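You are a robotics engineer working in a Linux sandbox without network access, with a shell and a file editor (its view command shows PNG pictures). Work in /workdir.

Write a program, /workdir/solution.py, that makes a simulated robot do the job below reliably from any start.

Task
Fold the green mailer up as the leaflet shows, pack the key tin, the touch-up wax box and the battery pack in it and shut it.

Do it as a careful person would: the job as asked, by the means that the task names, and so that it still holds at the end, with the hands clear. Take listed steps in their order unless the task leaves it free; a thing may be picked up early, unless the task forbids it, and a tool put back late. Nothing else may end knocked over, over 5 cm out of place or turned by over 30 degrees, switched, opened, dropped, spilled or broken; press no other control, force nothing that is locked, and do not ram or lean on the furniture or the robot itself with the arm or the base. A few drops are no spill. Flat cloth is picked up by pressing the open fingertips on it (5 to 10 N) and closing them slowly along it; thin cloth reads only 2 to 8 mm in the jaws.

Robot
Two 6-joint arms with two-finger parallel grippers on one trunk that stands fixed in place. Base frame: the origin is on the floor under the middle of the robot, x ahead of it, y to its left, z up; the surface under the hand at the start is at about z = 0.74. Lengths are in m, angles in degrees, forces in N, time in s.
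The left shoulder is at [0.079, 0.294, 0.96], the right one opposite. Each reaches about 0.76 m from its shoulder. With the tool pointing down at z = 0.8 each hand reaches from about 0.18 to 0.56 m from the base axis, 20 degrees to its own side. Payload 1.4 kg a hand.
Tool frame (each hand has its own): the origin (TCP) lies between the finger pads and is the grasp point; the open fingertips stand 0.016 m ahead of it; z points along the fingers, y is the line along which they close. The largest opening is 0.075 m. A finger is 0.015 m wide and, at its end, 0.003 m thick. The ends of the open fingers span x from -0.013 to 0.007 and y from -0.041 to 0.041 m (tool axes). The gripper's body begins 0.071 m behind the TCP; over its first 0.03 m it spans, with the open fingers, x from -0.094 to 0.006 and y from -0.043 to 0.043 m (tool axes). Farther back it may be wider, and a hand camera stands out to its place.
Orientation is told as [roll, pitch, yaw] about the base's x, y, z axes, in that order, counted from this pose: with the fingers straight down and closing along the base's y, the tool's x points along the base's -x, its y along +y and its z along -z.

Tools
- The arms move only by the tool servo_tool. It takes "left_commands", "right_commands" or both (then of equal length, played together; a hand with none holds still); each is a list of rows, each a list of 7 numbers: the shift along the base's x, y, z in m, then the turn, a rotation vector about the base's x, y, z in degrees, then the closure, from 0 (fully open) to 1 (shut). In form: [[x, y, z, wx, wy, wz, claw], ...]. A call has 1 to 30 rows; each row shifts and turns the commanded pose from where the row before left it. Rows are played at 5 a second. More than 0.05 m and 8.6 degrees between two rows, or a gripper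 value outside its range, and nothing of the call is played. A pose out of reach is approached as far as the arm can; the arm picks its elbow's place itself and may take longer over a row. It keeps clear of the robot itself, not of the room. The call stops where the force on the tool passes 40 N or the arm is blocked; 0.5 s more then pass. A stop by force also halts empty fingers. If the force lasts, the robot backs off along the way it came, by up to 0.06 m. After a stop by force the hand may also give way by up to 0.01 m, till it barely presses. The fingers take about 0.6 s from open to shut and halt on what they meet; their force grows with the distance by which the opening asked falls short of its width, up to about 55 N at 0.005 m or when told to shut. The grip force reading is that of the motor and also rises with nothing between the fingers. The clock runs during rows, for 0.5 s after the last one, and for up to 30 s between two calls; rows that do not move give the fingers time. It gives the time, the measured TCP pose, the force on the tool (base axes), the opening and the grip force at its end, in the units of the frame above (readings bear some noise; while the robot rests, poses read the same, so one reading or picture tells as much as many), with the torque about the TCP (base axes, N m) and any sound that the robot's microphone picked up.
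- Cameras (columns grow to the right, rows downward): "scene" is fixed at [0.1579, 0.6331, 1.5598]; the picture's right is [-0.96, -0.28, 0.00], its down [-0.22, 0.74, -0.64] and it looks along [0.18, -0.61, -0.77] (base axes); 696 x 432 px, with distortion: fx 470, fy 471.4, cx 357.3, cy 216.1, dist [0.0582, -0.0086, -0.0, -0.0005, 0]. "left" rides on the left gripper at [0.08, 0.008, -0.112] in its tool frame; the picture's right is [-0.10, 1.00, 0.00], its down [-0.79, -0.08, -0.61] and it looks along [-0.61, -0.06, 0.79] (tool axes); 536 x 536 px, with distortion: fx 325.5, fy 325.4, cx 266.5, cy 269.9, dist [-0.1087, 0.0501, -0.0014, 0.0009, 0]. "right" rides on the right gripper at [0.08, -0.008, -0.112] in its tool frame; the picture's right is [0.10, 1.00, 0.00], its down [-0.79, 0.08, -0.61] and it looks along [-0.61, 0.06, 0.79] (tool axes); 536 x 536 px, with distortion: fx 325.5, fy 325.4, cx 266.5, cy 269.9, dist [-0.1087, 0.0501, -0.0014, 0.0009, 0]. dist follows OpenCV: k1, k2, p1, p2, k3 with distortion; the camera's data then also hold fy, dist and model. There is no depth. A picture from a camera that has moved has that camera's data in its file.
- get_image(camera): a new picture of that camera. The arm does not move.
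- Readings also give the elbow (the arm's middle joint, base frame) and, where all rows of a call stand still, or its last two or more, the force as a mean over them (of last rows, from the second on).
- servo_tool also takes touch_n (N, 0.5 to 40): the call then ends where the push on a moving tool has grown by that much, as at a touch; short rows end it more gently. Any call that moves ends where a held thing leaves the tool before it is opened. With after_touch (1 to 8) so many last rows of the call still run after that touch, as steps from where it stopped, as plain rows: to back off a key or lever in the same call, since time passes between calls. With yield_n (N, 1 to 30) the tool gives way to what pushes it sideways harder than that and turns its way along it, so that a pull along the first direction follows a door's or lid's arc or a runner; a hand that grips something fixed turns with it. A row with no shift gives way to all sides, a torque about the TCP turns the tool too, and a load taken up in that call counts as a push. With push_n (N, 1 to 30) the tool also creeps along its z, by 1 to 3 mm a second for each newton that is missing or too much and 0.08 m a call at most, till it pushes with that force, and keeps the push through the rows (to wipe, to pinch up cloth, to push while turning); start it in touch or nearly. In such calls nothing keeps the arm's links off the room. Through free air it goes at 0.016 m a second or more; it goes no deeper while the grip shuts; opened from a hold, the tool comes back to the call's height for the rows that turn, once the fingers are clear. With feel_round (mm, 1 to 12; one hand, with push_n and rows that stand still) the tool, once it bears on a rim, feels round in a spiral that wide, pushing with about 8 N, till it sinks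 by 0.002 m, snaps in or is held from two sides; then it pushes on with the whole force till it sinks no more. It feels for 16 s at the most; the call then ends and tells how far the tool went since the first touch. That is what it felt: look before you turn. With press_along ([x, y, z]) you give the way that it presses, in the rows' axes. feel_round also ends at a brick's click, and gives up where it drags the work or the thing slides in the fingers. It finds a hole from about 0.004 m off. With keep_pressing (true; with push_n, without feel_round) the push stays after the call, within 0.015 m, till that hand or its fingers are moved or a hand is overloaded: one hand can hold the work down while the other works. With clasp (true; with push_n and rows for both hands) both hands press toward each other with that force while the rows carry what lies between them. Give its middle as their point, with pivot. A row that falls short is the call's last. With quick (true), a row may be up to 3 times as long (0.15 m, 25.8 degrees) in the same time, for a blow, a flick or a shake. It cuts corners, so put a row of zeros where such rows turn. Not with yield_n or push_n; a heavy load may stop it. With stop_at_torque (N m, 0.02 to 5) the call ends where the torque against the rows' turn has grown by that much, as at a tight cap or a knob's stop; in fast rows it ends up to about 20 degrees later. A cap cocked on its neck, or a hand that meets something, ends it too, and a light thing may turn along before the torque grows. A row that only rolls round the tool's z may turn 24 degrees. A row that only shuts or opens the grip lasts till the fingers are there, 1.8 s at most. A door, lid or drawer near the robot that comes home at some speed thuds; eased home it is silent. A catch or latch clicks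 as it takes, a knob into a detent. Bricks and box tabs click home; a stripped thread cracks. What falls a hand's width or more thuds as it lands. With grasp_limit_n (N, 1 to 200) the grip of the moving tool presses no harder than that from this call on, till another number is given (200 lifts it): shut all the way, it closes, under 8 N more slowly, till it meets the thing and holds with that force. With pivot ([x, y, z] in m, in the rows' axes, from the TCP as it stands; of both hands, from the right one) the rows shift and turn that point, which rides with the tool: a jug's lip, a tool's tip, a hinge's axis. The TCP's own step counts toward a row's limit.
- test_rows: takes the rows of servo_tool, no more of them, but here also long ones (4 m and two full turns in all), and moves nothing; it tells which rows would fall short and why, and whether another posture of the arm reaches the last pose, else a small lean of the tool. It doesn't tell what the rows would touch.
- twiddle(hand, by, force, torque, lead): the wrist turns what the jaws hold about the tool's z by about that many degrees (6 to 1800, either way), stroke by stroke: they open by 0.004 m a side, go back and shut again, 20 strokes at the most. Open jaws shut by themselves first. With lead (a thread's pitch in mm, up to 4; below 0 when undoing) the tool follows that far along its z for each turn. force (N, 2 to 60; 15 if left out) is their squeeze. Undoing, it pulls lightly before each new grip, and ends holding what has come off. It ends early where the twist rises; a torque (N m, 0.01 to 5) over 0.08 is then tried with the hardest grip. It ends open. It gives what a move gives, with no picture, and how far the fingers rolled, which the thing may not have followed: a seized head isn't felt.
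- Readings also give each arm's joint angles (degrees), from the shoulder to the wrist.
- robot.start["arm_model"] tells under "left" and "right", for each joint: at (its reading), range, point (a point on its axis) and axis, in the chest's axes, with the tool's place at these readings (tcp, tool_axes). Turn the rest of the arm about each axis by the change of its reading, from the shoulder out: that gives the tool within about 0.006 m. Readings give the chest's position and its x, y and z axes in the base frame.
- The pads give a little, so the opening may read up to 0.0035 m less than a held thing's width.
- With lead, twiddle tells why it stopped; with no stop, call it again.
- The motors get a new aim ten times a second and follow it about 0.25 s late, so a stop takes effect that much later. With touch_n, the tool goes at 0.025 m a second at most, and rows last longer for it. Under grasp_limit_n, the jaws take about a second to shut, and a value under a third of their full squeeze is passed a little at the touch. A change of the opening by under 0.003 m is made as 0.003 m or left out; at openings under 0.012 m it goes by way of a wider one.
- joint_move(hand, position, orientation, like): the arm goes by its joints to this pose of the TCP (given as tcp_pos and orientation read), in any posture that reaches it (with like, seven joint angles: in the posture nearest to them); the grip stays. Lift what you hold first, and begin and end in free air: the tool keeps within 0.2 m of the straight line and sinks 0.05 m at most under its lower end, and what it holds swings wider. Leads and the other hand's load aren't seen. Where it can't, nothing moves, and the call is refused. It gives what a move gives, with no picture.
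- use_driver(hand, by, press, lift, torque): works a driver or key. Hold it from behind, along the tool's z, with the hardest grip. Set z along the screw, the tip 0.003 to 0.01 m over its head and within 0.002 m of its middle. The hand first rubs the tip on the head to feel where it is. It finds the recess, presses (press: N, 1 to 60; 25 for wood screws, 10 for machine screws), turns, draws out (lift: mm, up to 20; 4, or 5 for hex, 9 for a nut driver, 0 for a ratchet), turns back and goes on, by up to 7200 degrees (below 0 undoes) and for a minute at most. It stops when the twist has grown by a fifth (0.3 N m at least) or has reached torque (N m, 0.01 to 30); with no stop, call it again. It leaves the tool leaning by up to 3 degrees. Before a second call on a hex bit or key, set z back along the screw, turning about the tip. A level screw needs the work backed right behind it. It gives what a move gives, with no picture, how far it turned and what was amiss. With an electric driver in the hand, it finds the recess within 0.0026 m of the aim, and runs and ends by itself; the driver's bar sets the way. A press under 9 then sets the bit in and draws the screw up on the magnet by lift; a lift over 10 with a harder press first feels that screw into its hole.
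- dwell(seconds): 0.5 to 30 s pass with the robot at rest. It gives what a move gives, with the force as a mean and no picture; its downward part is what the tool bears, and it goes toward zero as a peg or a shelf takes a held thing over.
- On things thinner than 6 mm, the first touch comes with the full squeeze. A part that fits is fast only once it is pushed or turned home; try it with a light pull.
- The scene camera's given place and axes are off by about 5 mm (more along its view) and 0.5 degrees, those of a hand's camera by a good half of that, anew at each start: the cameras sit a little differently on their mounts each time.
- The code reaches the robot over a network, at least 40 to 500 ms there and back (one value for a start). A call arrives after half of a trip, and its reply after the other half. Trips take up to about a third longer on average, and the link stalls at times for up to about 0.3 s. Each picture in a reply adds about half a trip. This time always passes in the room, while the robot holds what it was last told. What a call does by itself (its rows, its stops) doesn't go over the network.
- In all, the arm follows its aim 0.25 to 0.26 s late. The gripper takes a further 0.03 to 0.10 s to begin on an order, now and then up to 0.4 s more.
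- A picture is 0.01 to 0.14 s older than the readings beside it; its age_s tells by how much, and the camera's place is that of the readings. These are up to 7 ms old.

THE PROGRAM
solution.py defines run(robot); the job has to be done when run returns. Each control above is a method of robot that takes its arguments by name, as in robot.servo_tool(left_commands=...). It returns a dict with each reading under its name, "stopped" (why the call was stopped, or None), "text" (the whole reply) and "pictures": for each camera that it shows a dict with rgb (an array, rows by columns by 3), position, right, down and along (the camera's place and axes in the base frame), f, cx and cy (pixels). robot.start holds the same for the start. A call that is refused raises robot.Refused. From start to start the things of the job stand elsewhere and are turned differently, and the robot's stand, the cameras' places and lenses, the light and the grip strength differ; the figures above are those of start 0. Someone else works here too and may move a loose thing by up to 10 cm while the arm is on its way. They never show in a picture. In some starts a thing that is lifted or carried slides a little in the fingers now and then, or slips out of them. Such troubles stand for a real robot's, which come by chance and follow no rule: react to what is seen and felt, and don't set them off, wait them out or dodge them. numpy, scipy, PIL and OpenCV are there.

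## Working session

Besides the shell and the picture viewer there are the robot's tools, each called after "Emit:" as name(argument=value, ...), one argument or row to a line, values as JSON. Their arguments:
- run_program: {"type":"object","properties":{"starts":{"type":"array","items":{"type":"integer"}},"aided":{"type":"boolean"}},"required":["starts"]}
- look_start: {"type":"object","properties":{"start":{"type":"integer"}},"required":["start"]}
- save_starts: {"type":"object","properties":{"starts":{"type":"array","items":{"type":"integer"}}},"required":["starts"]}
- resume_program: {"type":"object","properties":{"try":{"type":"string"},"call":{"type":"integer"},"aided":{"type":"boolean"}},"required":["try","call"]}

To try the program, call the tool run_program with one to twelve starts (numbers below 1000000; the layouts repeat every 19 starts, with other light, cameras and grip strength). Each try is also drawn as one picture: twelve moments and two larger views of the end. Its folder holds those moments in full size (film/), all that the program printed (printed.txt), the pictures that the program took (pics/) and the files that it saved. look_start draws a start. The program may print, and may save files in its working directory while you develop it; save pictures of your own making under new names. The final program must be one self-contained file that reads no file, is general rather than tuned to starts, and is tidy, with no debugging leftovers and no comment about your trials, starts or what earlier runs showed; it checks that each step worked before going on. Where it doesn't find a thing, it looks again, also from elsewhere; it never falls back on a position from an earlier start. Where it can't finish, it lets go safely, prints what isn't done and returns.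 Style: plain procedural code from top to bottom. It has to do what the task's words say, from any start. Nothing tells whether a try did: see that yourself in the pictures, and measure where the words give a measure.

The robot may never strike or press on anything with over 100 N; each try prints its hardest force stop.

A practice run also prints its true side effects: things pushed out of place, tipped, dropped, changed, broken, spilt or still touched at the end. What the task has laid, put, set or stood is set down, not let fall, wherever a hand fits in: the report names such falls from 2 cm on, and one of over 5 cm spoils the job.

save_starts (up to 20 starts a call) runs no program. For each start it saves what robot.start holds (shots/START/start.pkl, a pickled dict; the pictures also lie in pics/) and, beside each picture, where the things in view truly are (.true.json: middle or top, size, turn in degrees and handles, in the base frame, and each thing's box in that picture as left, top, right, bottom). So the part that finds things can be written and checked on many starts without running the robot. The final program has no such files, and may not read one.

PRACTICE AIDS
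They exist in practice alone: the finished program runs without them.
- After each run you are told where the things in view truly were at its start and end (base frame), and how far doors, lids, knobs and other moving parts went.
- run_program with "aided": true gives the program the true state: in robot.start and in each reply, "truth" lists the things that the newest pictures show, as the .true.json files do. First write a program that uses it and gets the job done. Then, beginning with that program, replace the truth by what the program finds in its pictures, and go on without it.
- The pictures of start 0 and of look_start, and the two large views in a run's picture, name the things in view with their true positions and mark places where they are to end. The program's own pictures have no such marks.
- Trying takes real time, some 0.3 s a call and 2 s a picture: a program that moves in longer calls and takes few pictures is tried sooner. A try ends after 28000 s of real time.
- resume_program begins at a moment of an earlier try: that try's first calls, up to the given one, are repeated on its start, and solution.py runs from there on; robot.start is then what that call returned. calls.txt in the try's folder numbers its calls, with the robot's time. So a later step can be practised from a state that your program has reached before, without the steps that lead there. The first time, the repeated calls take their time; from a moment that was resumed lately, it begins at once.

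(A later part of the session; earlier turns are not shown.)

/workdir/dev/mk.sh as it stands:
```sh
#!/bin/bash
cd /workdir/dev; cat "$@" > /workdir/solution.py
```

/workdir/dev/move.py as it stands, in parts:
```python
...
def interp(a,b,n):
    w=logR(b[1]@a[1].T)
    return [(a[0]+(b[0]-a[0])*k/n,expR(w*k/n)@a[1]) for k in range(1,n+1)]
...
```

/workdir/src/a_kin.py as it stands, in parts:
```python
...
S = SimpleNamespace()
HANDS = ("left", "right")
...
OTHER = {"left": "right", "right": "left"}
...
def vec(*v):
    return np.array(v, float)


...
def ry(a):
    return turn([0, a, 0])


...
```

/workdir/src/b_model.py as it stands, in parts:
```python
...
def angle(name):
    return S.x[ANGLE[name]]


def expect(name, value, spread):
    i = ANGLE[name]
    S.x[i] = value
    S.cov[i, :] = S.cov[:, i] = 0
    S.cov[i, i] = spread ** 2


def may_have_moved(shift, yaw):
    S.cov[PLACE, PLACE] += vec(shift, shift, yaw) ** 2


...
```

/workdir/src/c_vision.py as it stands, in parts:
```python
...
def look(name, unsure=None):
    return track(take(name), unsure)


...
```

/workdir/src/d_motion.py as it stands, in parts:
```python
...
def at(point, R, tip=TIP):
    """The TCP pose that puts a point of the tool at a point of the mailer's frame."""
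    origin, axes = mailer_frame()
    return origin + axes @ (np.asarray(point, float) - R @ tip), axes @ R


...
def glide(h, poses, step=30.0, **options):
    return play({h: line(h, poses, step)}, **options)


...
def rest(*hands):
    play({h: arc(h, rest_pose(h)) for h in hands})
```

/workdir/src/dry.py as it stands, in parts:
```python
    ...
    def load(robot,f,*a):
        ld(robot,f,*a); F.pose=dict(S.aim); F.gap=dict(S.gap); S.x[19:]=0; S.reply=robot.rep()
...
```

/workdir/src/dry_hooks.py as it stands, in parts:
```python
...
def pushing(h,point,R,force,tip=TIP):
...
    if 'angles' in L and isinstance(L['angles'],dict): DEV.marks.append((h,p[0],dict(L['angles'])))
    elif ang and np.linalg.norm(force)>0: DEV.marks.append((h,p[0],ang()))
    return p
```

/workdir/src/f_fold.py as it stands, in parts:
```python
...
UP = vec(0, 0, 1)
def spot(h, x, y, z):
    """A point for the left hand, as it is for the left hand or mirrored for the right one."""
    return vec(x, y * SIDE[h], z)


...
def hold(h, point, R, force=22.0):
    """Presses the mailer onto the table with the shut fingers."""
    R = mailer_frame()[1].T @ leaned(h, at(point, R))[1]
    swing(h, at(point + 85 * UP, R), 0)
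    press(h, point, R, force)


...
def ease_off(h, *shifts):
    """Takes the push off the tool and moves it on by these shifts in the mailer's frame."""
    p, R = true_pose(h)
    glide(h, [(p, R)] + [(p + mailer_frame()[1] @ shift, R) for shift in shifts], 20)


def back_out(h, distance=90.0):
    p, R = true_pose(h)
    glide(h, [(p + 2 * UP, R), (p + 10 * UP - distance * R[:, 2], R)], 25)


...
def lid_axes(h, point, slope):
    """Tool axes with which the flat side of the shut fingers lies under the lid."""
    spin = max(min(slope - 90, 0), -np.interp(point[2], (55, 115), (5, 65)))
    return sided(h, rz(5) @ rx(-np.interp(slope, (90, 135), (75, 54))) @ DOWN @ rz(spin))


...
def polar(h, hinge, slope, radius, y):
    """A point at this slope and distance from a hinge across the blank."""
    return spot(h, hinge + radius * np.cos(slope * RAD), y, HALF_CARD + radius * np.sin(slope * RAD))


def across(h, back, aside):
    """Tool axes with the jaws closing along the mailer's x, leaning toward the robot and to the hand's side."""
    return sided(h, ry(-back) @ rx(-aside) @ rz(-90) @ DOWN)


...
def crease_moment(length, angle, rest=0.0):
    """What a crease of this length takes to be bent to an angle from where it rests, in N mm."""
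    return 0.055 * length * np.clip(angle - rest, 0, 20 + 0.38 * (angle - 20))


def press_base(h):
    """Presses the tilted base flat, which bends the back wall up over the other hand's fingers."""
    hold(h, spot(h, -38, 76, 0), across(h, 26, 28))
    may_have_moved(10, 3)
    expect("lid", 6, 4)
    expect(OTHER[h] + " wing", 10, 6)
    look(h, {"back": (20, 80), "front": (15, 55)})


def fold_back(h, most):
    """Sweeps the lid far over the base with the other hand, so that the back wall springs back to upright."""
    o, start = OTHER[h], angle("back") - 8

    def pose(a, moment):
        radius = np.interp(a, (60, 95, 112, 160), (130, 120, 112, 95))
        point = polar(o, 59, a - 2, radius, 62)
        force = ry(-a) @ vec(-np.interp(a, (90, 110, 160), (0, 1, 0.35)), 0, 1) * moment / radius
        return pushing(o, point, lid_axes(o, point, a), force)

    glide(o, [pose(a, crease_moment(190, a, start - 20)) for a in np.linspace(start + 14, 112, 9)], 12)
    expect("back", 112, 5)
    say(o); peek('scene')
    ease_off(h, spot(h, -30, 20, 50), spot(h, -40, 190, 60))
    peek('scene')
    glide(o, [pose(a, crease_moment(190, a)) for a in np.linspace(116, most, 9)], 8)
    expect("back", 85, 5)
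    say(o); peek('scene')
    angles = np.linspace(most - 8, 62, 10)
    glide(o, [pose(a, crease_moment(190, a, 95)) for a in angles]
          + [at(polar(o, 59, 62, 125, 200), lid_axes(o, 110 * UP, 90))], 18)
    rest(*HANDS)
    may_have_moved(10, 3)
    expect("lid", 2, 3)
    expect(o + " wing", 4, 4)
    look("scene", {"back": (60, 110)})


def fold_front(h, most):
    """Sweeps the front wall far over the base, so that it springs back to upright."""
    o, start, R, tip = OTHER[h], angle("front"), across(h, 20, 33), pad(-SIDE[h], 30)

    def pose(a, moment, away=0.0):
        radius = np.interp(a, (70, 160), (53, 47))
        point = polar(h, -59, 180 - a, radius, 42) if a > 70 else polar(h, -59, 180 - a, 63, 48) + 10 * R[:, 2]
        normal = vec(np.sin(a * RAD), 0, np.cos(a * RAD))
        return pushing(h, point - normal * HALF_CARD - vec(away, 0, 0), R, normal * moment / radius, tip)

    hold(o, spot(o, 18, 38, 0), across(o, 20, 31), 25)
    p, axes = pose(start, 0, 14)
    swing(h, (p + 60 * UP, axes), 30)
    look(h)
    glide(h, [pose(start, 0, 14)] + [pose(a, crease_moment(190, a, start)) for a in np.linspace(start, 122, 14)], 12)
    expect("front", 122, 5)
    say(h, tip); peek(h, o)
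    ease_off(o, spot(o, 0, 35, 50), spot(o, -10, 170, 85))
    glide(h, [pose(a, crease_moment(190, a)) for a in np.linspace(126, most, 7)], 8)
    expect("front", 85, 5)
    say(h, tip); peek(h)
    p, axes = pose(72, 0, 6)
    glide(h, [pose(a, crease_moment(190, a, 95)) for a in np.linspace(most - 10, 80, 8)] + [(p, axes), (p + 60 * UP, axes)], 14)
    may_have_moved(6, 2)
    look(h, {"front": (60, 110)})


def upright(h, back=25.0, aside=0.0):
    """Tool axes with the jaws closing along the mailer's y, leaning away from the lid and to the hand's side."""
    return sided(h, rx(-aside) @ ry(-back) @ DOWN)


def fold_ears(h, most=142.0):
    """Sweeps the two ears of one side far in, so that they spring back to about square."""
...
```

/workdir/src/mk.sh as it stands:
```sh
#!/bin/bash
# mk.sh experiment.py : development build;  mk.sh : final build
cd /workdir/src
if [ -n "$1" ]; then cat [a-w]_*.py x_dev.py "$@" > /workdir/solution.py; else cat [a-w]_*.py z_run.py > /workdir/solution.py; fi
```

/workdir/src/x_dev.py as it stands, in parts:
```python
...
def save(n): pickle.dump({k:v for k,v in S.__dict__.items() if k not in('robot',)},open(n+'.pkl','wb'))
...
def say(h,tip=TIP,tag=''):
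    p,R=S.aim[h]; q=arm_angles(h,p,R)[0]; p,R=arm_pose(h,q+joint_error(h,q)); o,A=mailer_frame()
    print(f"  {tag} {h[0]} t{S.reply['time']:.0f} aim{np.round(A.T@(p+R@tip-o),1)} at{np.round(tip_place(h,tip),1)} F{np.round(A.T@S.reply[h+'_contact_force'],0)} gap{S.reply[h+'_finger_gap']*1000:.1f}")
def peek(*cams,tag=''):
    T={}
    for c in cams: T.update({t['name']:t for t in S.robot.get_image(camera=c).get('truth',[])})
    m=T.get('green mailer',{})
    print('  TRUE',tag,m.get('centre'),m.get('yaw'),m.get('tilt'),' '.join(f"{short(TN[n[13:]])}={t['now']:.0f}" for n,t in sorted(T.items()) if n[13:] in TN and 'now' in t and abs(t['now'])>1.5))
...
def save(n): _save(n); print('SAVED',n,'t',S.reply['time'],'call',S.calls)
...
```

```bash
cd /workdir/src; cat x_dev.py dry.py dry_hooks.py geo.py; for f in e3.py e4.py e5.py e6.py t6.py; do echo "--- $f"; cat $f; done; cat ../dev/ov.py
```

```text
# ---------------------------------------------------------------- development only
import pickle, os
np.set_printoptions(precision=2,suppress=True,linewidth=190)
TN={'front wall':'front','back wall':'back','lid':'lid','tuck flap':'flap'}
for a in HANDS:
    for k,v in {'front ear':'front ear','back ear':'back ear','outer wall':'outer','wall top':'top','inner wall':'inner','lid wing':'wing'}.items(): TN[a+' '+k]=a+' '+v
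def short(n): return n if ' ' not in n else n[0].upper()+''.join(w[0] for w in n.split()[1:]) if 'ear' in n else n[0].upper()+n.split()[1][:3]
def overlay(shot,scale=1):
    im=(255*(np.clip(shot.rgb,0,255)/255)**.75*(.6+.4*shot.clear[...,None])).astype(np.uint8)
    im=cv2.resize(im,None,fx=scale,fy=scale)
    px,ac,pan,J=visible_edges(shot,S.x,np.ones(len(NAMES),bool))
    if len(px):
        ok=edge_profile(shot,px,ac,1)[0].max(1)>.45
        for p,o in zip(px,ok): cv2.circle(im,tuple(np.rint((p+.5)*scale-.5).astype(int)),1,(255,255,0) if o else (255,0,0),-1)
    return im if shot.name=='scene' else im[::-1,::-1][int(100*scale):]
def save(n): pickle.dump({k:v for k,v in S.__dict__.items() if k not in('robot',)},open(n+'.pkl','wb'))
def load(robot,f):
    S.__dict__.update(pickle.load(open('/workdir/runs/'+f+'.pkl','rb'))); S.robot=robot; S.reply=robot.start
    if 'gap' not in S.__dict__: S.gap={h:75*(1-S.grip[h]) for h in HANDS}
DEV=SimpleNamespace(log=[],n=0,truth={},quiet=False,pics=True)
_make,_track,_play=make_shot,track,play
def make_shot(reply,name):
    DEV.truth={t['name']:t for t in reply.get('truth',[])}; DEV.reply=reply
    return _make(reply,name)
def track(shot,unsure=None):
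    x0=S.x.copy(); c0=S.cov.copy(); h=shot.name
    tip=lambda: tip_place(h) if h in HANDS else S.x[:3].copy()
    a=tip(); f,s=_track(shot,unsure); DEV.n+=1
    T={TN[n[13:]]:t['now'] for n,t in DEV.truth.items() if n[13:] in TN and 'now' in t}; m=DEV.truth.get('green mailer')
    txt=' '.join(f"{short(n)}={angle(n):.0f}"+(f"/{T[n]:.0f}" if n in T and abs(T[n]-angle(n))>1.5 else '') for n in NAMES[1:] if n in T and (abs(T[n]-x0[ANGLE[n]])>2.5 or abs(angle(n)-x0[ANGLE[n]])>2.5 or n in(unsure or{})) or n not in T and n in (unsure or {}))
    if not DEV.quiet: print(f" #{DEV.n} {h[0]} t{S.reply['time']:.0f} {sum(f.values()):.0f}/{sum(s.values()):.0f} d{np.round(tip()-a,1)} box{np.round(S.x[:3],0)}"+(f" T[{m['centre'][0]*1000:.0f} {m['centre'][1]*1000:.0f} {m['yaw']+90:.0f}]"+(f" tilt{m['tilt']}" if m['tilt'] else '') if m else ''),txt)
    if DEV.pics:
        cv2.imwrite(f'o{DEV.n:03d}.jpg',overlay(shot)[...,::-1])
        pickle.dump((x0,c0,dict(S.seen_at),{k:v for k,v in S.reply.items() if k!='pictures'},shot.lens,h,unsure,DEV.truth),open(f'o{DEV.n:03d}.pkl','wb'))
    return f,s
def play(paths,**o):
    ok=_play(paths,**o); r=S.reply
    if ok and DEV.pics: DEV.log.append((dict(S.aim),{k:v for k,v in r.items() if k not in('pictures','truth','text')})); pickle.dump(DEV.log,open('log.pkl','wb'))
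    extra={k:v for k,v in r.items() if k not in S.robot.start and k not in('truth',) and 'allow a turn' not in k and 'mean force' not in k and 'so far' not in k and 'stopped in' not in k}
    if not ok or extra: print(' !!',r['time'],str(r['stopped'])[:70],str(extra)[:160])
    return ok
def say(h,tip=TIP,tag=''):
    p,R=S.aim[h]; q=arm_angles(h,p,R)[0]; p,R=arm_pose(h,q+joint_error(h,q)); o,A=mailer_frame()
    print(f"  {tag} {h[0]} t{S.reply['time']:.0f} aim{np.round(A.T@(p+R@tip-o),1)} at{np.round(tip_place(h,tip),1)} F{np.round(A.T@S.reply[h+'_contact_force'],0)} gap{S.reply[h+'_finger_gap']*1000:.1f}")
def peek(*cams,tag=''):
    T={}
    for c in cams: T.update({t['name']:t for t in S.robot.get_image(camera=c).get('truth',[])})
    m=T.get('green mailer',{})
    print('  TRUE',tag,m.get('centre'),m.get('yaw'),m.get('tilt'),' '.join(f"{short(TN[n[13:]])}={t['now']:.0f}" for n,t in sorted(T.items()) if n[13:] in TN and 'now' in t and abs(t['now'])>1.5))
_save=save
def save(n): _save(n); print('SAVED',n,'t',S.reply['time'],'call',S.calls)
class Counted:
    def __init__(s,r): s.r=r; s.start=r.start; s.Refused=r.Refused
    def __getattr__(s,k):
        def f(**a): S.calls+=1; return getattr(s.r,k)(**a)
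        return f
_begin,_load=begin,load
def begin(robot): _begin(robot); S.robot=Counted(robot); S.calls=0
def load(robot,f,calls=None):
    _load(robot,f); S.robot=Counted(robot)
    if calls: S.calls=calls
"""kinematic dry run of solution.py with clearance log.  dry.py START [-c] [-v]"""
import sys,pickle,json,os,runpy,io,contextlib,traceback,numpy as np
from scipy.spatial import cKDTree,ConvexHull
from scipy.spatial.transform import Rotation
def main(n,coll,verbose):
    os.makedirs('/tmp/dry',exist_ok=True); os.chdir('/tmp/dry')
    g=runpy.run_path('/workdir/solution.py')['run'].__globals__; S=g['S']; H=g['HANDS']; g['DEV'].pics=False; g['DEV'].dry=True
    st=pickle.load(open(f'/workdir/shots/{n}/start.pkl','rb')); T={}
    for c in ['scene','left','right']:
        for t in json.load(open(f'/workdir/shots/{n}/pics/000_{c}.true.json'))['things']: T[t['name']]=t
    g['DEV'].T=T; m=T['green mailer']; log={}; snaps={}
    def bx(x,y,z,d=9):
        G=np.stack(np.meshgrid(*[np.linspace(a,b,max(2,int(abs(b-a)/d)+1)) for a,b in (x,y,z)],indexing='ij'),-1)
        k=np.ones(G.shape[:3],bool); k[1:-1,1:-1,1:-1]=False; return G[k]
    def local(h,gap):
        out={}
        for s,nm in((1,'f+'),(-1,'f-')):
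            P=[]
            for z in np.r_[np.arange(16,-20,-3.),np.arange(-20,-72,-5.)]:
                x0=np.interp(-z,[-16,40,66],[-6,-50,-94]); t=np.interp(-z,[-16,0,45,66],[2.5,6,22,22])
                for x in np.linspace(x0,6,max(3,int((6-x0)/7))): P+=[(x,s*gap/2,z),(x,s*(gap/2+t*np.interp(x,[-94,-20],[.5,1])),z)]
            out[nm]=np.array(P)
        a=np.radians(np.arange(0,360,20)); s=g['SIDE'][h]
        out['body']=np.vstack([bx((-94,6),(-45,45),(-101,-71))]+[np.c_[-44+31*np.cos(a),31*np.sin(a),a*0+z] for z in range(-105,-200,-12)])
        out['cam']=np.vstack([bx((76,102),(-13+8*s,13+8*s),(-134,-108)),bx((-14,80),(-6,6),(-130,-118))])
        return out
    cache={}
    def cloud(h,p,R,gap):
        k=(h,round(gap/2)); cache.setdefault(k,None)
        if cache[k] is None: cache[k]=local(h,2*k[1])
        C={a:b@R.T+p for a,b in cache[k].items()}; q=g['arm_angles'](h,p,R)[0]; _,_,P,ax=g['arm_chain'](h,q); w=p-R@[44,0,166.3]; tb=g['tube']
        C['wrist']=np.vstack([tb(w-30*g['SIDE'][h]*ax[4],w+90*g['SIDE'][h]*ax[4],30),tb(w,P[3],34)]); C['fore']=np.vstack([tb(P[3],(P[2]+P[3])/2,38),tb(P[2],(P[2]+P[3])/2,40)]); return C
    def pd(P,V):
        E=np.roll(V,-1,0)-V; d=P[:,None,:2]-V
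        t=np.clip((d*E).sum(-1)/(E*E).sum(-1),0,1); e=np.linalg.norm(d-t[...,None]*E,axis=-1).min(1)
        z=np.abs(P[:,2])-1.4
        return np.where(g['inside'](P[:,:2],V),z,np.hypot(e,np.maximum(z,0)))
    def where():
        fs=[f for f in traceback.extract_stack() if f.filename.endswith('solution.py') and f.name not in('f','play','_play','glide','swing','set_gap','run','<dictcomp>','slide','hop','press','hold')] or [f for f in traceback.extract_stack() if f.name=='run']
        return '>'.join(f.name for f in fs[:-1][-1:])+'>'+fs[-1].name+'['+fs[-1].line[:34]+']'
    class F:
        start=dict(st,truth=list(T.values())); t=0; calls=0; Refused=KeyboardInterrupt
        pose={h:g['read_pose'](st,h) for h in H}; gap={h:75. for h in H}
        def rep(s):
            r={k:v for k,v in st.items() if k!='pictures'}; r['time']=round(s.t,1); s.calls+=1; r['stopped']=None
            for h in H:
                p,R=s.pose[h]; low=min((p+R@[x,y*s.gap[h]/2,16])[2] for x in(-6,6) for y in(-1,1))
                r[h+'_tcp_pos']=list((p+[0,0,max(0,741.5-low)])/1000); r[h+'_orientation']=list(Rotation.from_matrix(R@g['DOWN']).as_euler('xyz',degrees=True)); r[h+'_finger_gap']=s.gap[h]/1000; r[h+'_contact_force']=[0,0,20*(low<747.5)]
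            return r
        def servo_tool(s,**k):
            rows={h:np.array(k[h+'_commands']) for h in H if h+'_commands' in k}; tag=where(); L=log.setdefault(tag,{})
            for i in range(len(next(iter(rows.values())))):
                s.t+=.2
                for h,a in rows.items():
                    assert len(a)<=30 and np.linalg.norm(a[i,:3])<.05 and np.linalg.norm(a[i,3:6])<8.6
                    p,R=s.pose[h]; s.pose[h]=p+a[i,:3]*1000,g['turn'](a[i,3:6])@R; s.gap[h]=75*(1-a[i,6])
                    sp=g['arm_angles'](h,*s.pose[h])[1]
                    if sp<4: L[h[0]+' range']=min(L.get(h[0]+' range',99),sp)
                if not coll: continue
                C={h:cloud(h,*s.pose[h],s.gap[h]) for h in H}; x=S.x.copy()
                for h in H:
                    near=[(np.linalg.norm(p-s.pose[h][0]),k) for k,(hh,p,a) in enumerate(g['DEV'].marks) if hh==h]
                    if near and min(near)[0]<10:
                        for nm,v in g['DEV'].marks[min(near)[1]][2].items(): x[g['ANGLE'][nm]]=v
                Fr=g['panel_frames'](x)
                def put(k,d,lim):
                    if d<lim:
                        if d<L.get(k,99)-.5: snaps[tag+' '+k]=(C,Fr)
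                        L[k]=min(L.get(k,99),d)
                d,j=cKDTree(np.vstack(list(C['left'].values()))).query(np.vstack(list(C['right'].values())),distance_upper_bound=40); i2=d.argmin()
                if d[i2]<32:
                    nm=lambda h,i:np.repeat(list(C[h]),[len(v) for v in C[h].values()])[i]
                    put(f"l.{nm('left',j[i2])}~r.{nm('right',i2)}",d[i2],32)
                for h in rows:
                    for k2,P in C[h].items():
                        put(f'{h[0]}.{k2}/plate',np.hypot(np.maximum(P[:,0]-165,0),np.maximum(np.maximum(P[:,2]-845,800-P[:,2]),0)).min(),16)
                        if k2[0]!='f' or k2=='fore': put(f'{h[0]}.{k2}/table',P[:,2].min()-740,22)
                        if coll>1 or k2 not in('f+','f-'):
                            for nm,V in zip(g['NAMES'],g['OUTLINES']):
                                t,R=Fr[nm]; Q=(P-t)@R; Q=Q[np.abs(Q[:,2])<12]
                                if len(Q): put(f'{h[0]}.{k2}/{g["short"](nm)}',pd(Q,V).min(),8 if k2 not in('f+','f-') else 3)
            s.t+=.7; return s.rep()
        def dwell(s,seconds): s.t+=seconds; return s.rep()
        def get_image(s,camera): return {'pictures':{camera:st['pictures'][camera]},'time':s.t}
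    g['DEV'].quiet=True
    def track(shot,unsure=None):
        for k,(a,b) in (unsure or {}).items(): S.x[g['ANGLE'][k]]=(a+b)/2
        return {k:50 for k in g['NAMES']},{k:55 for k in g['NAMES']}
    g['track']=track; g['match_blank']=lambda s:(np.array([m['centre'][0]*1000,m['centre'][1]*1000,m['yaw']+90]),1); g['find_fingertips']=lambda s:True; g['peek']=lambda *a,**k:None
    ld=g['load']
    def load(robot,f,*a):
        ld(robot,f,*a); F.pose=dict(S.aim); F.gap=dict(S.gap); S.x[19:]=0; S.reply=robot.rep()
    g['load']=load
    if os.path.exists('/workdir/src/dry_hooks.py'): exec(open('/workdir/src/dry_hooks.py').read(),g)
    f=F(); buf=io.StringIO()
    try:
        with contextlib.redirect_stdout(buf): g['run'](f)
        print(n,'dry ok',round(f.t),f.calls)
    except Exception as e:
        tb=traceback.extract_tb(e.__traceback__); print(n,repr(e),[(x.name,x.lineno) for x in tb if x.filename.endswith('solution.py')],tb[-1].line[:100])
    if verbose: print(buf.getvalue())
    else: print(''.join(l+'\n' for l in buf.getvalue().splitlines() if 'ot done' in l),end='')
    for tag,L in log.items():
        if L: print('  ',tag,' '.join(f'{k}:{v:.0f}' for k,v in L.items()))
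    want=[x[2:] for x in sys.argv if x.startswith('-p')]
    if want:
        import cv2,re; rows=[]
        for w in want:
            k=[k for k in snaps if re.search(w,k)][0]; C,Fr=snaps[k]; o,A=g['mailer_frame'](); views=[]
            for ax,c in (((1,0),(0,-10)),((0,2),(-10,140)),((1,2),(0,140))):
                im=np.full((330,480,3),255,np.uint8); sg=-1 if ax[0]==1 else 1
                px=lambda P:np.rint(np.c_[240+sg*(((P-o)@A)[:,ax[0]]-c[0]),165-(((P-o)@A)[:,ax[1]]-c[1])]).astype(np.int32)
                for nm,V in zip(g['NAMES'],g['OUTLINES']): cv2.polylines(im,[px(Fr[nm][0]+V@Fr[nm][1][:,:2].T)],True,(0,150,0),1)
                for h in H:
                    for part,P in C[h].items():
                        for Q in ([P] if part not in('body','wrist') else [P[:-144],P[-144:]] if part=='body' else [P[:60],P[60:]]): cv2.polylines(im,[cv2.convexHull(px(Q))],True,(200,0,0) if h=='left' else (0,0,200),1)
                cv2.putText(im,k[-40:] if not views else 'XYZ'[ax[0]]+'XYZ'[ax[1]],(3,12),0,.45,(0,0,0)); views.append(im)
            rows.append(np.hstack(views))
        cv2.imwrite('/workdir/v/a.png',np.vstack(rows))
a=sys.argv[1:]
for n in (range(19) if a[0]=='all' else map(int,a[0].split(','))): main(n,2 if '-f' in a else '-c' in a,'-v' in a)
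import sys as _sys
DEV.marks=[]
def pushing(h,point,R,force,tip=TIP):
    p=at(point,R,tip); L=_sys._getframe(1).f_locals; L2=_sys._getframe(2).f_locals; fn=_sys._getframe(2).f_code.co_qualname.split('.')[0]
    ang={'fold_back':lambda:{'back':L['a']},'fold_front':lambda:{'front':L['a']},'fold_ears':lambda:{L2['ear']:L['e']}}.get(fn)
    if 'angles' in L and isinstance(L['angles'],dict): DEV.marks.append((h,p[0],dict(L['angles'])))
    elif ang and np.linalg.norm(force)>0: DEV.marks.append((h,p[0],ang()))
    return p
import runpy,numpy as np,textwrap,re
from scipy.spatial import cKDTree
g=runpy.run_path('/workdir/solution.py')['run'].__globals__; globals().update({k:v for k,v in g.items() if not k.startswith('__')})
_s=open('/workdir/src/dry.py').read(); exec(textwrap.dedent(_s[_s.index('    def bx('):_s.index('    def where')]))
begin_estimate(); S.x[:3]=390,0,0
def setang(**k):
    for n,v in k.items(): S.x[ANGLE[n.replace('_',' ')]]=v
def clear(C,names,skip=()):
    Fr=panel_frames(S.x); P=np.vstack([v for k,v in C.items() if k not in skip]); best=99,None
    for nm in names:
        t,R=Fr[nm]; Q=(P-t)@R; Q=Q[np.abs(Q[:,2])<25]
        if len(Q): best=min(best,(pd(Q,OUTLINES[NAMES.index(nm)]).min(),nm))
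    return best
def plate(C):
    P=np.vstack(list(C.values())); return np.hypot(np.maximum(P[:,0]-165,0),np.maximum(np.maximum(P[:,2]-845,800-P[:,2]),0)).min()
def table(C): return min(v[:,2].min() for k,v in C.items() if k not in('f+','f-'))-740
--- e3.py
def test_pry(h,hinge,out,length,R,finger,tipx,pre,top,gap=40.0,tag='',step=4):
    tip, out = pad(finger, gap) + [tipx, 0, 0], vec(*out, 0)
    hinge = vec(*hinge, 0)
    swing(h, at(hinge + out * (length + 7) + [0, 0, 30], R, tip), gap)
    slide(h, [hinge + out * (length + 7) + [0, 0, 10]], R, tip)
    may_have_moved(1.5, 0.5)
    look(h,{'left wing':(0,30)})
    asked,level = touch_down(h, hinge + out * (length + 3), R, tip, 2)
    slide(h, [hinge + out * (length - 8) + [0, 0, asked]]+[hinge + out * (length - 8-(pre-8)*k/6) + [0, 0, asked+(level-1.5-asked)*k/6] for k in range(1,7)], R, tip, 4)
    say(h, tip, tag+' level %.1f' % level)
    slide(h, [hinge + out * (length * np.cos(a * RAD) - pre) + [0, 0, level - 1 + length * np.sin(a * RAD)] for a in np.arange(2,top+1,step)], R, tip, 30)
    say(h, tip); peek(h)
    p=tip_place(h,tip)
    slide(h, [p, hinge + out * (length + 12) + [0, 0, 12], hinge + out * (length + 12) + [0, 0, 30]], R, tip,8)
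def run(robot):
    load(robot,'020_start3/cal'); DEV.quiet=True
    h='left'; o='right'
    hold(o,(185,-55),sided(o,ry(-25)@rx(-20)@DOWN),tip=CORNER,depth=9)
    for k,(pitch,roll,pre) in enumerate(((25,7,28),(12,7,28),(0,25,28),(0,7,28))):
        test_pry(h,(190,87.2),(0,1),54,ry(-pitch)@rx(-roll)@DOWN,1,6 if pitch else 0,pre,22 if k<3 else 62,gap=60,tag=f'P{pitch} R{roll} pre{pre}')
--- e4.py
def run(robot):
    load(robot,'020_start3/cal')
    h='right'; o='left'
    raise_handle(h)
    take_handle(h); say(h); peek(h)
    back_out(o); rest(o)
    move_by_handle(h,vec(300,0,3)); drop_handle(h)
    save('a')
    raise_wing(o); save('b')
    raise_lid(o); rest(o); save('c')
--- e5.py
def run(robot):
    load(robot,'026_start3/b',68)
    h='right'; o='left'
    raise_lid(o); rest(o); save('c')
    look('scene')
    take_handle(h); say(h); peek(h)
    move_by_handle(h,vec(390,0,0))
    may_have_moved(4,2); look('scene'); save('c2')
    sweep_back(o,158,h); rest(o); drop_handle(h); rest(h); look('scene'); save('d')
--- e6.py
def run(robot):
    load(robot,'032_start3/d',72)
    h='right'; o='left'
    press_base(h); fold_back(h,157); save('f')
    fold_front(o,157); rest(*HANDS); look('scene'); save('g')
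    for h in HANDS:
        hold(OTHER[h],spot(h,0,-40,0),upright(OTHER[h],23,10)); fold_ears(h); back_out(OTHER[h]); rest(*HANDS); look('scene'); save(h)
--- t6.py
from geo import *
setang(front=34,right_inner=32); h='right'; out=[]
for X,Y in((-30,50),):
  for yaw in range(-120,61,15):
    for back in range(10,60,5):
      for aside in range(-20,61,10):
        R=sided(h,ry(-back)@rx(-aside)@rz(yaw)@DOWN); p=at(spot(h,X,Y,6),R); q,sp=arm_angles(h,*p)
        if sp<10: continue
        C=cloud(h,*p,0); setang(back=60)
        if table(C)<14 or plate(C)<22 or clear(C,['front','right front ear','right inner'])[0]<3: continue
        P=np.vstack(list(C.values()))-[390+59,0,741.4]; r=np.hypot(P[:,0],P[:,2]); a=np.degrees(np.arctan2(P[:,2],P[:,0])); F=np.c_[r+59,P[:,1]]
        hit=np.any([inside(F,OUTLINES[NAMES.index(n)],-5) for n in('back','lid','flap','right wing')],0)
        _,_,pts,ax=arm_chain(h,q); tau=np.cross(ax,p[0]+p[1]@TIP-pts)[:,2]
        out.append((a[hit].min().round(),X,Y,yaw,back,aside,round(sp),tau[3:].round()))
for o in sorted(out,key=lambda o:-o[0])[:14]: print(o)
import sys,cv2,numpy as np,glob
run=glob.glob(f'/workdir/runs/{sys.argv[1]}*')[0]; ims=[]
H=int(sys.argv[3]) if len(sys.argv)>3 else 400
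for k in sys.argv[2].split(','):
    if k[0]=='p':
        f=sorted(glob.glob(f'{run}/pics/*{int(k[1:]):03d}_*.png'))[0]; im=cv2.imread(f); im=(255*(im/255)**.75).astype(np.uint8)
        if 'scene' not in f: im=im[::-1,::-1][100:].copy()
    elif k[0]=='f': im=cv2.imread(sorted(glob.glob(f'{run}/film/*'))[int(k[1:])])
    else: im=cv2.imread(f'{run}/o{int(k):03d}.jpg')
    im=cv2.resize(im,(int(im.shape[1]*H/im.shape[0]),H),interpolation=cv2.INTER_AREA); cv2.putText(im,k,(4,16),0,.55,(0,255,255),2); ims.append(im)
C=int(sys.argv[4]) if len(sys.argv)>4 else 3
rows=[np.hstack(ims[i:i+C]) for i in range(0,len(ims),C)]; W=max(r.shape[1] for r in rows)
cv2.imwrite('/workdir/v/a.png',np.vstack([np.pad(r,((0,0),(0,W-r.shape[1]),(0,0))) for r in rows]))
```

```bash
cd /workdir; ls runs | tail -8; cat runs/033*/printed.txt | head -40; cat runs/032*/printed.txt | head -60; ls runs/032*/film runs/032*/pics | head -70
```

```text
026_start3
027_start3
028_start3
029_start3
030_start3
031_start3
032_start3
033_start3
   r t122 aim[ -82.7 -108.1  -25.5] at[-32.1 -72.7   9.8] F[ 1.  2. 18.] gap0.0
 #1 r t122 13/179 d[ 5.6 -1.1 -0. ] box[383.   1.   1.] T[381 18 6] tilt16 front=20/10 back=0/23 Lwin=10/3 Rfe=0/13 Rout=0/14 Rtop=10/2 Rinn=36/32
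   l t131 aim[14.3 65.8 93.1] at[18.5 63.8 96.2] F[ 5.  0. -2.] gap0.0
  TRUE  [0.376, 0.014, 0.741] -86.0 0 back=111 front=25 Lwin=8 lid=4 Rinn=32 Rtop=2
  TRUE  [0.304, -0.023, 0.741] -62.0 0 back=61 Lwin=8 Rinn=32 Rtop=2
   l t140 aim[-30.2  70.7  26.9] at[-28.6  69.2  29.7] F[1. 1. 3.] gap0.0
  TRUE  [0.28, -0.085, 0.748] -44.0 6 back=44 front=25 Lwin=7 Rinn=31 Rtop=2
 #2 s t149 35/259 d[-93.7   8.   -1.9] box[289.   9.  -1.] T[283 -86 45] front=19/25 back=87 Lwin=4/7 Rtop=10/2 Rinn=36/31
SAVED f t 149.0 call 85
   r t156 aim[-23.2 -81.6 -25.7] at[ 12.  -44.6  -0.5] F[-4. -4. 27.] gap0.0
 !! 158.7 stopped in row 11 (left hand): the arm was blocked (arm near the robot {'left hand out of reach, approached as far as the arm can': "row 11 (row 11: the arm would meet the robot's body; short by 0.02 m and 5.0 degrees)"}
 #3 l t159 37/172 d[13.3 21.2  2.4] box[282. -12.  -0.] T[285 -82 44] front=20/25 back=84/45 Lwin=4/7
 !! 160.6 None {'left hand out of reach, approached as far as the arm can': "row 4 (row 4: the arm would meet the robot's body; short by 0.013 m and 2.0 degrees)"}
   l t161 aim[-69.4  84.1  68.9] at[-69.4  84.1  68.9] F[1. 1. 2.] gap30.1
  TRUE  [0.285, -0.082, 0.742] -46.0 0 back=45 front=25 Lwin=7
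   l t169 aim[-17.1  63.6   9.8] at[-14.9  64.4  11.9] F[-0. -0.  3.] gap30.1
  TRUE  [0.295, -0.064, 0.749] -51.0 7 back=44 front=25 Lwin=7 Rinn=31 Rtop=2
 !! 172.3 None {'left hand out of reach, approached as far as the arm can': "row 10 (row 10: the arm would meet the robot's body; short by 0.011 m and 0.0 degrees)"}
 #4 l t172 16/118 d[ 1.5 -3.9 -3.5] box[277.  -5.  -1.] T[294 -64 39] front=85 back=83/44 Lwin=4/7 Rtop=10/2 Rinn=37/31
 #5 s t176 14/166 d[-3.   4.7  0.6] box[274.  -0.  -1.] T[295 -61 38] front=85/25 back=84/45 Rtop=10/2 Rinn=36/31
SAVED g t 175.9 call 99
 !! 180.6 None {'right hand out of reach, approached as far as the arm can': "row 4 (row 4: the arm would meet the robot's body; short by 0.005 m and 0.0 degrees)"}
   r t181 aim[33.7 -9.5 60.5] at[33.7 -9.5 60.5] F[0. 1. 2.] gap0.0
Traceback (most recent call last):
  File "solution.py", line 1086, in run
    hold(OTHER[h],spot(h,0,-40,0),upright(OTHER[h],23,10)); fold_ears(h); back_out(OTHER[h]); rest(*HANDS); look('scene'); save(h)
    ~~~~^^^^^^^^^^^^^^^^^^^^^^^^^^^^^^^^^^^^^^^^^^^^^^^^^^
  File "solution.py", line 774, in hold
    press(h, point, R, force)
    ~~~~~^^^^^^^^^^^^^^^^^^^^
  File "solution.py", line 782, in press
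    raise Trouble("the %s hand found nothing to press on" % h)
<run_path>.Trouble: the right hand found nothing to press on
   l t51 aim[   0.  -118.    -1.2] at[   0.2 -123.4    6.6] F[-4.  6. 10.] gap0.0
   l t52 aim[  -0.1 -113.7   -5.8] at[   0.7 -122.7    5.9] F[-1.  1.  9.] gap0.0
   l t54 aim[  -0.7 -110.   -10.7] at[   0.2 -122.8    5.5] F[-1.  3. 10.] gap0.0
   l t55 aim[  -0.8 -106.1  -15.3] at[   1.1 -123.2    5.2] F[-1.  2. 10.] gap0.0
 #1 r t58 51/84 d[2.8 7.2 0.4] box[322. -18.  11.] T[326 -13 12] 
   r t60 aim[   0.  -234.6   -4. ] at[  -0.2 -234.1   -0.5] F[-1.  0.  9.] gap45.9
   r t62 aim[   0.  -204.6   -1. ] at[   0.5 -226.6   -0.2] F[ 4. -9.  6.] gap46.5
   r t66 aim[   0.  -167.1   58.9] at[   2.1 -186.5   58.1] F[ 2. -7.  8.] gap46.2
  TRUE  [0.324, -0.012, 0.741] -78.0 0 Rinn=68 Rtop=5
 #2 r t69 83/116 d[-1.4 -1.1  0.7] box[321. -17.  11.] T[324 -12 12] Rtop=31/1 Rinn=1/32
SAVED b t 74.5 call 48
   r t82 aim[  -9.1 -173.3   91.2] at[ -15.5 -172.1   90. ] F[ 4. -1. -0.] gap1.9
  TRUE  [0.37, 0.015, 0.799] -89.0 31 front=5 Rinn=57 Rtop=8
   l t91 aim[128.  68. 140.] at[128.5  68.7 136.9] F[ 5.  1. -2.] gap0.0
  TRUE  [0.368, 0.015, 0.808] -87.0 31 Lwin=2 Rinn=58 Rout=3 Rtop=8
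  TRUE  [0.365, 0.014, 0.811] -83.0 26 Lwin=2 Rinn=32 Rtop=2
SAVED c t 94.5 call 59
   r t101 aim[-92.  -30.   -1.6] at[-84.3 -29.    4.9] F[-4. -3. 16.] gap0.0
   r t102 aim[-98.1 -30.8  -4.2] at[-84.9 -29.2   4.6] F[-1.  0. 18.] gap0.0
   r t104 aim[-103.8  -31.4   -6.2] at[-86.3 -28.2   4.6] F[ 0. -1. 18.] gap0.0
   r t105 aim[-108.3  -32.8   -8.2] at[-86.6 -28.    4.4] F[ 2.  0. 17.] gap0.0
  TRUE  [0.374, 0.012, 0.779] -90.0 39 back=6 front=38 Lwin=9 lid=2 Rinn=32
   l t110 aim[-34.4  68.  235.1] at[-31.8  67.5 236.8] F[ 6.  1. -2.] gap0.0
  TRUE  [0.336, 0.012, 0.8] -91.0 82 back=7 front=82 Lwin=6 lid=4 Rout=2
  TRUE  [0.375, 0.011, 0.778] -90.0 35 front=36 Lwin=2 Rinn=32 Rtop=2
SAVED d t 116.5 call 72
   r t122 aim[-30.  -50.   -1.6] at[-21.9 -47.7   7. ] F[-2. -3. 14.] gap0.0
   r t123 aim[-36.5 -51.8  -5.4] at[-22.7 -47.3   6. ] F[-2. -2. 14.] gap0.0
   r t124 aim[-42.3 -54.   -9.1] at[-23.2 -47.2   5.4] F[-1. -1. 15.] gap0.0
   r t125 aim[-47.8 -56.2 -12.5] at[-23.9 -47.2   5.3] F[ 0. -2. 14.] gap0.0
 #3 r t125 49/86 d[ 9.9 -2.7  1. ] box[380.   3.   1.] T[384 14 2] front=31/36 back=55 Lwin=9/14 Rtop=10/2 Rinn=36/32
 #4 s t125 56/160 d[ 2.7  2.4 -0.5] box[383.   6.   1.] T[384 14 2] front=31/36 Lwin=10/14 Rinn=36/32
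SAVED e t 125.1 call 80
   l t128 aim[114.6  65.9 118.4] at[117.8  65.4 117.5] F[ 7.  0. -4.] gap0.0
  TRUE  [0.383, 0.014, 0.741] -88.0 0 back=66 front=36 Lwin=11 lid=7
   l t130 aim[ 82.5  66.4 117.2] at[ 86.5  66.5 116.2] F[-1.  0.  1.] gap0.0
  TRUE  [0.383, 0.014, 0.741] -88.0 0 back=79 front=36 Lwin=8 lid=6
   l t132 aim[ 53.2  65.8 114.6] at[ 56.5  65.6 115.9] F[ 4.  1. -1.] gap0.0
  TRUE  [0.383, 0.014, 0.741] -88.0 0 back=93 front=36 Lwin=5 lid=6
   l t134 aim[ 26.7  66.1 108.4] at[ 30.4  66.1 108.6] F[ 5.  0. -3.] gap0.0
  TRUE  [0.383, 0.014, 0.741] -88.0 0 back=106 front=36 Lwin=4 lid=6 Rtop=2
   l t136 aim[ 1.  65.9 99.4] at[ 18.1  65.4 104.3] F[ 9.  4. -0.] gap0.0
  TRUE  [0.382, 0.014, 0.741] -87.0 0 back=116 front=36 Lwin=4 lid=-5 Rtop=2 flap=-8
   l t143 aim[-11.8  60.5  84.4] at[-12.3  60.   84.7] F[-2.  1. -1.] gap0.0
  TRUE  [0.3, -0.025, 0.741] -56.0 0 back=65 front=36 Lwin=4
   l t145 aim[-15.4  60.4  73.9] at[-14.5  59.7  74.4] F[-2. -1. -1.] gap0.0
  TRUE  [0.297, -0.03, 0.741] -55.0 0 back=63 front=36 Lwin=4
   l t146 aim[-21.9  60.7  62.2] at[-21.7  60.6  62.6] F[ 1. -0.  1.] gap0.0
  TRUE  [0.295, -0.032, 0.741] -54.0 0 back=62 front=36 Lwin=4
   l t148 aim[-24.7  60.1  50.6] at[-24.5  60.   51.3] F[1. 1. 2.] gap0.0
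  TRUE  [0.295, -0.032, 0.741] -53.0 0 back=60 front=36 Lwin=4
   l t149 aim[-26.8  60.   38.7] at[-27.2  60.1  39.3] F[0. 1. 2.] gap0.0
  TRUE  [0.294, -0.032, 0.741] -53.0 0 back=58 front=36 Lwin=4
 #5 s t158 45/268 d[-100.1   30.4   -1.4] box[283.  36.  -0.] T[290 -35 39] front=31/36 back=55 Rtop=10/2 Rinn=35/31
SAVED f t 158.4 call 105
runs/032_start3/film:
00_41s.png
01_60s.png
02_80s.png
03_91s.png
04_100s.png
05_117s.png
06_126s.png
07_132s.png
08_143s.png
09_145s.png
10_149s.png
11_159s.png

runs/032_start3/pics:
051_right.json
051_right.png
057_right.json
057_right.png
059_right.json
059_right.png
069_right.json
069_right.png
074_scene.json
074_scene.png
076_scene.json
076_scene.png
084_right.json
084_right.png
085_scene.json
085_scene.png
087_scene.json
087_scene.png
091_scene.json
091_scene.png
099_right.json
099_right.png
100_scene.json
100_scene.png
102_scene.json
102_scene.png
104_scene.json
104_scene.png
106_scene.json
106_scene.png
108_scene.json
108_scene.png
110_scene.json
110_scene.png
115_scene.json
115_scene.png
117_scene.json
117_scene.png
119_scene.json
119_scene.png
121_scene.json
121_scene.png
123_scene.json
123_scene.png
127_scene.json
127_scene.png
```

View /workdir/start0/pics/000_scene.png

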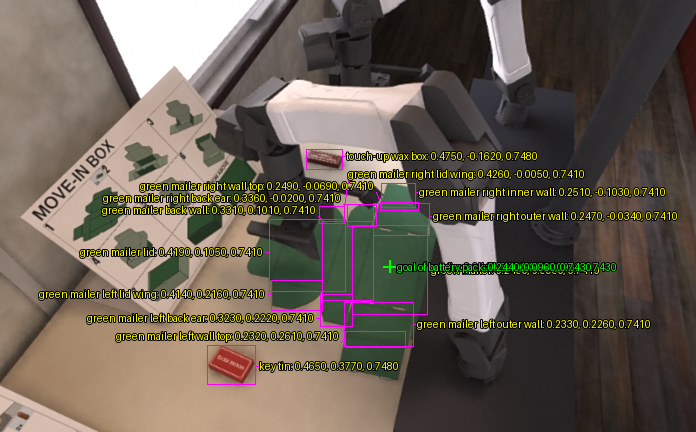

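```bash
cd /workdir; python3 dev/ov.py 032 f4,f5,f6,f7,f8,f11 330 3
```

```text
(no output)
```

View /workdir/v/a.png

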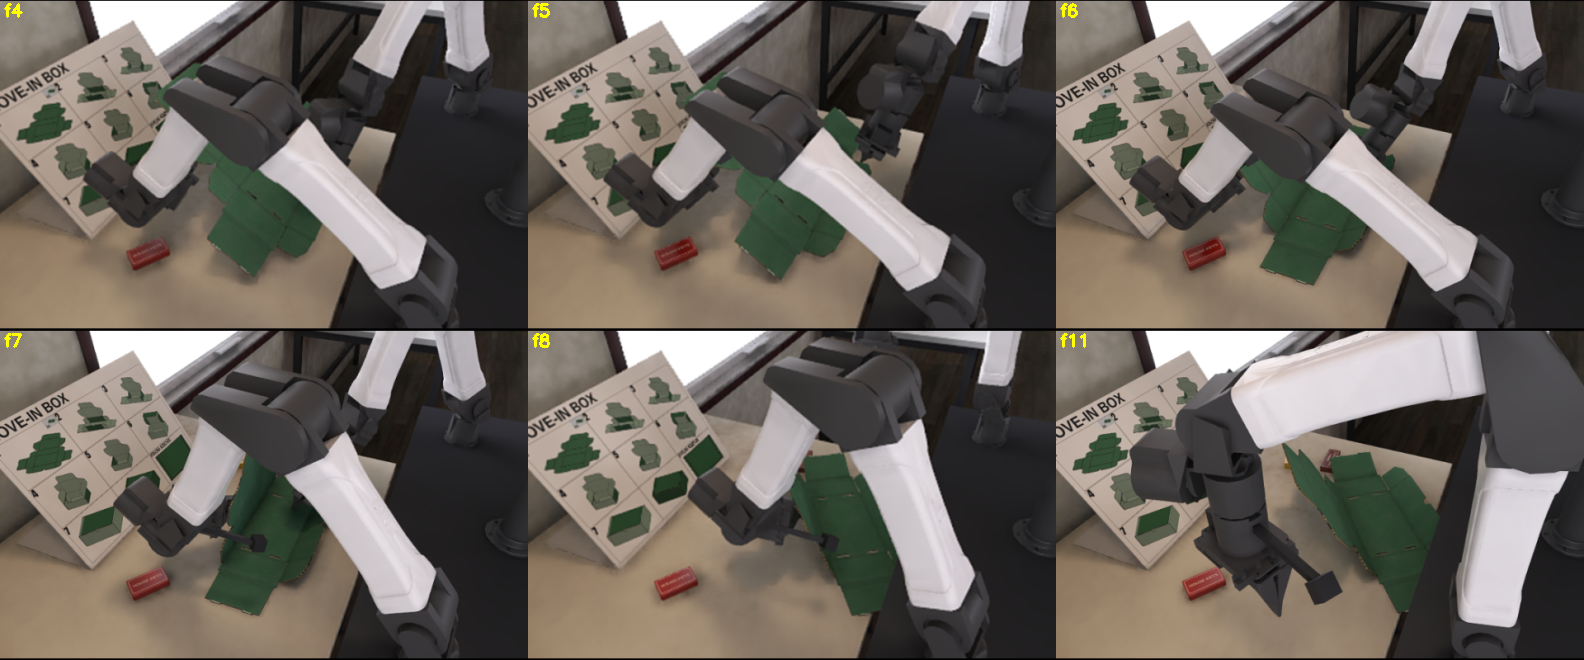

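```bash
cd /workdir/src; python3 - <<'E'
import re
s=open('f_fold.py').read()
a=s.index('def press_base(h):'); b=s.index('def fold_front(h, most):')
s=s[:a]+'''def press_base(h):
    """Presses the tilted base flat, which bends the back wall up over the other hand's fingers."""
    hold(h, spot(h, -30, 50, 0), across(h, 42, 6))
    may_have_moved(10, 3)
    expect("lid", 6, 4)
    expect(OTHER[h] + " wing", 10, 6)
    look(h, {"back": (20, 80), "front": (15, 55)})


def fold_back(h, most):
    """Sweeps the lid far over the base with the other hand, so that the back wall springs back to upright."""
    o, start = OTHER[h], angle("back") - 8

    def pose(a, moment):
        radius = np.interp(a, (60, 95, 112, 160), (130, 120, 112, 95))
        point = polar(o, 59, a - 2, radius, 62)
        force = ry(-a) @ vec(-np.interp(a, (90, 115, 135, 160), (0, 0.8, 0.9, 0.35)), 0, 1) * moment / radius
        return pushing(o, point, lid_axes(o, point, a), force)

    glide(o, [pose(a, crease_moment(190, a, start - 20)) for a in np.linspace(start + 14, 136, 12)], 12)
    expect("back", 132, 5)
    say(o); peek('scene')
    ease_off(h, spot(h, -22, 8, 22), spot(h, -45, 90, 45), spot(h, -45, 190, 50))
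    say(o); peek('scene')
    glide(o, [pose(a, crease_moment(190, a)) for a in np.linspace(140, most, 6)], 8)
    expect("back", 85, 5)
    say(o); peek('scene')
    angles = np.linspace(most - 8, 62, 10)
    glide(o, [pose(a, crease_moment(190, a, 95)) for a in angles]
          + [at(polar(o, 59, 62, 125, 200), lid_axes(o, 110 * UP, 90))], 18)
    rest(*HANDS)
    may_have_moved(10, 3)
    expect("lid", 2, 3)
    expect(o + " wing", 4, 4)
    look("scene", {"back": (60, 110)})


'''+s[b:]
open('f_fold.py','w').write(s)
E
cat > e6.py <<'E'
def run(robot):
    load(robot,'032_start3/d',72)
    h='right'; o='left'
    press_base(h); save('e'); fold_back(h,157); save('f')
    if angle('back')<70 or abs(S.x[0]-385)>30: return
    fold_front(o,157); rest(*HANDS); look('scene'); save('g')
    for h in HANDS:
        hold(OTHER[h],spot(h,0,-40,0),upright(OTHER[h],23,10)); fold_ears(h); back_out(OTHER[h]); rest(*HANDS); look('scene'); save(h)
E
./mk.sh e6.py; python3 dry.py 3 -c
```

```text
3 dry ok 114 36
   >fold_back[glide(o, [pose(a, crease_moment(19] l.body/Lwin:4
   fold_back>ease_off[glide(h, [(p, R)] + [(p + mailer_f] r.body/lid:-0 r.body/flap:-1 r.wrist/flap:3 r range:2
   >fold_front[glide(h, [pose(start, 0, 14)] + [p] l.f+~r.f-:32
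   fold_front>ease_off[glide(h, [(p, R)] + [(p + mailer_f] l.f+~r.f-:32
   >run[hold(OTHER[h],spot(h,0,-40,0),upri] r.body/flap:3 l.body/flap:3
```

```bash
cd /workdir/src; sed -i 's/ease_off(h, spot(h, -22, 8, 22), spot(h, -45, 90, 45), spot(h, -45, 190, 50))/ease_off(h, spot(h, -20, 10, 16), spot(h, -38, 80, 27), spot(h, -38, 200, 34))/' f_fold.py; ./mk.sh e6.py; python3 dry.py 3 -f | grep -A1 fold_back
```

```text
   >fold_back[glide(o, [pose(a, crease_moment(19] l.f+/lid:-1 l.f+/Lwin:-1 l.f-/lid:-1 l.f-/Lwin:-1 l.body/Lwin:4
   fold_back>ease_off[glide(h, [(p, R)] + [(p + mailer_f] r.f+/base:1 r.f-/base:3 r.body/lid:-0 r.body/flap:-1 r.wrist/flap:3 r range:1
   >fold_front[hold(o, spot(o, 18, 38, 0), across] r.f+/base:-1 r.f-/base:0
```

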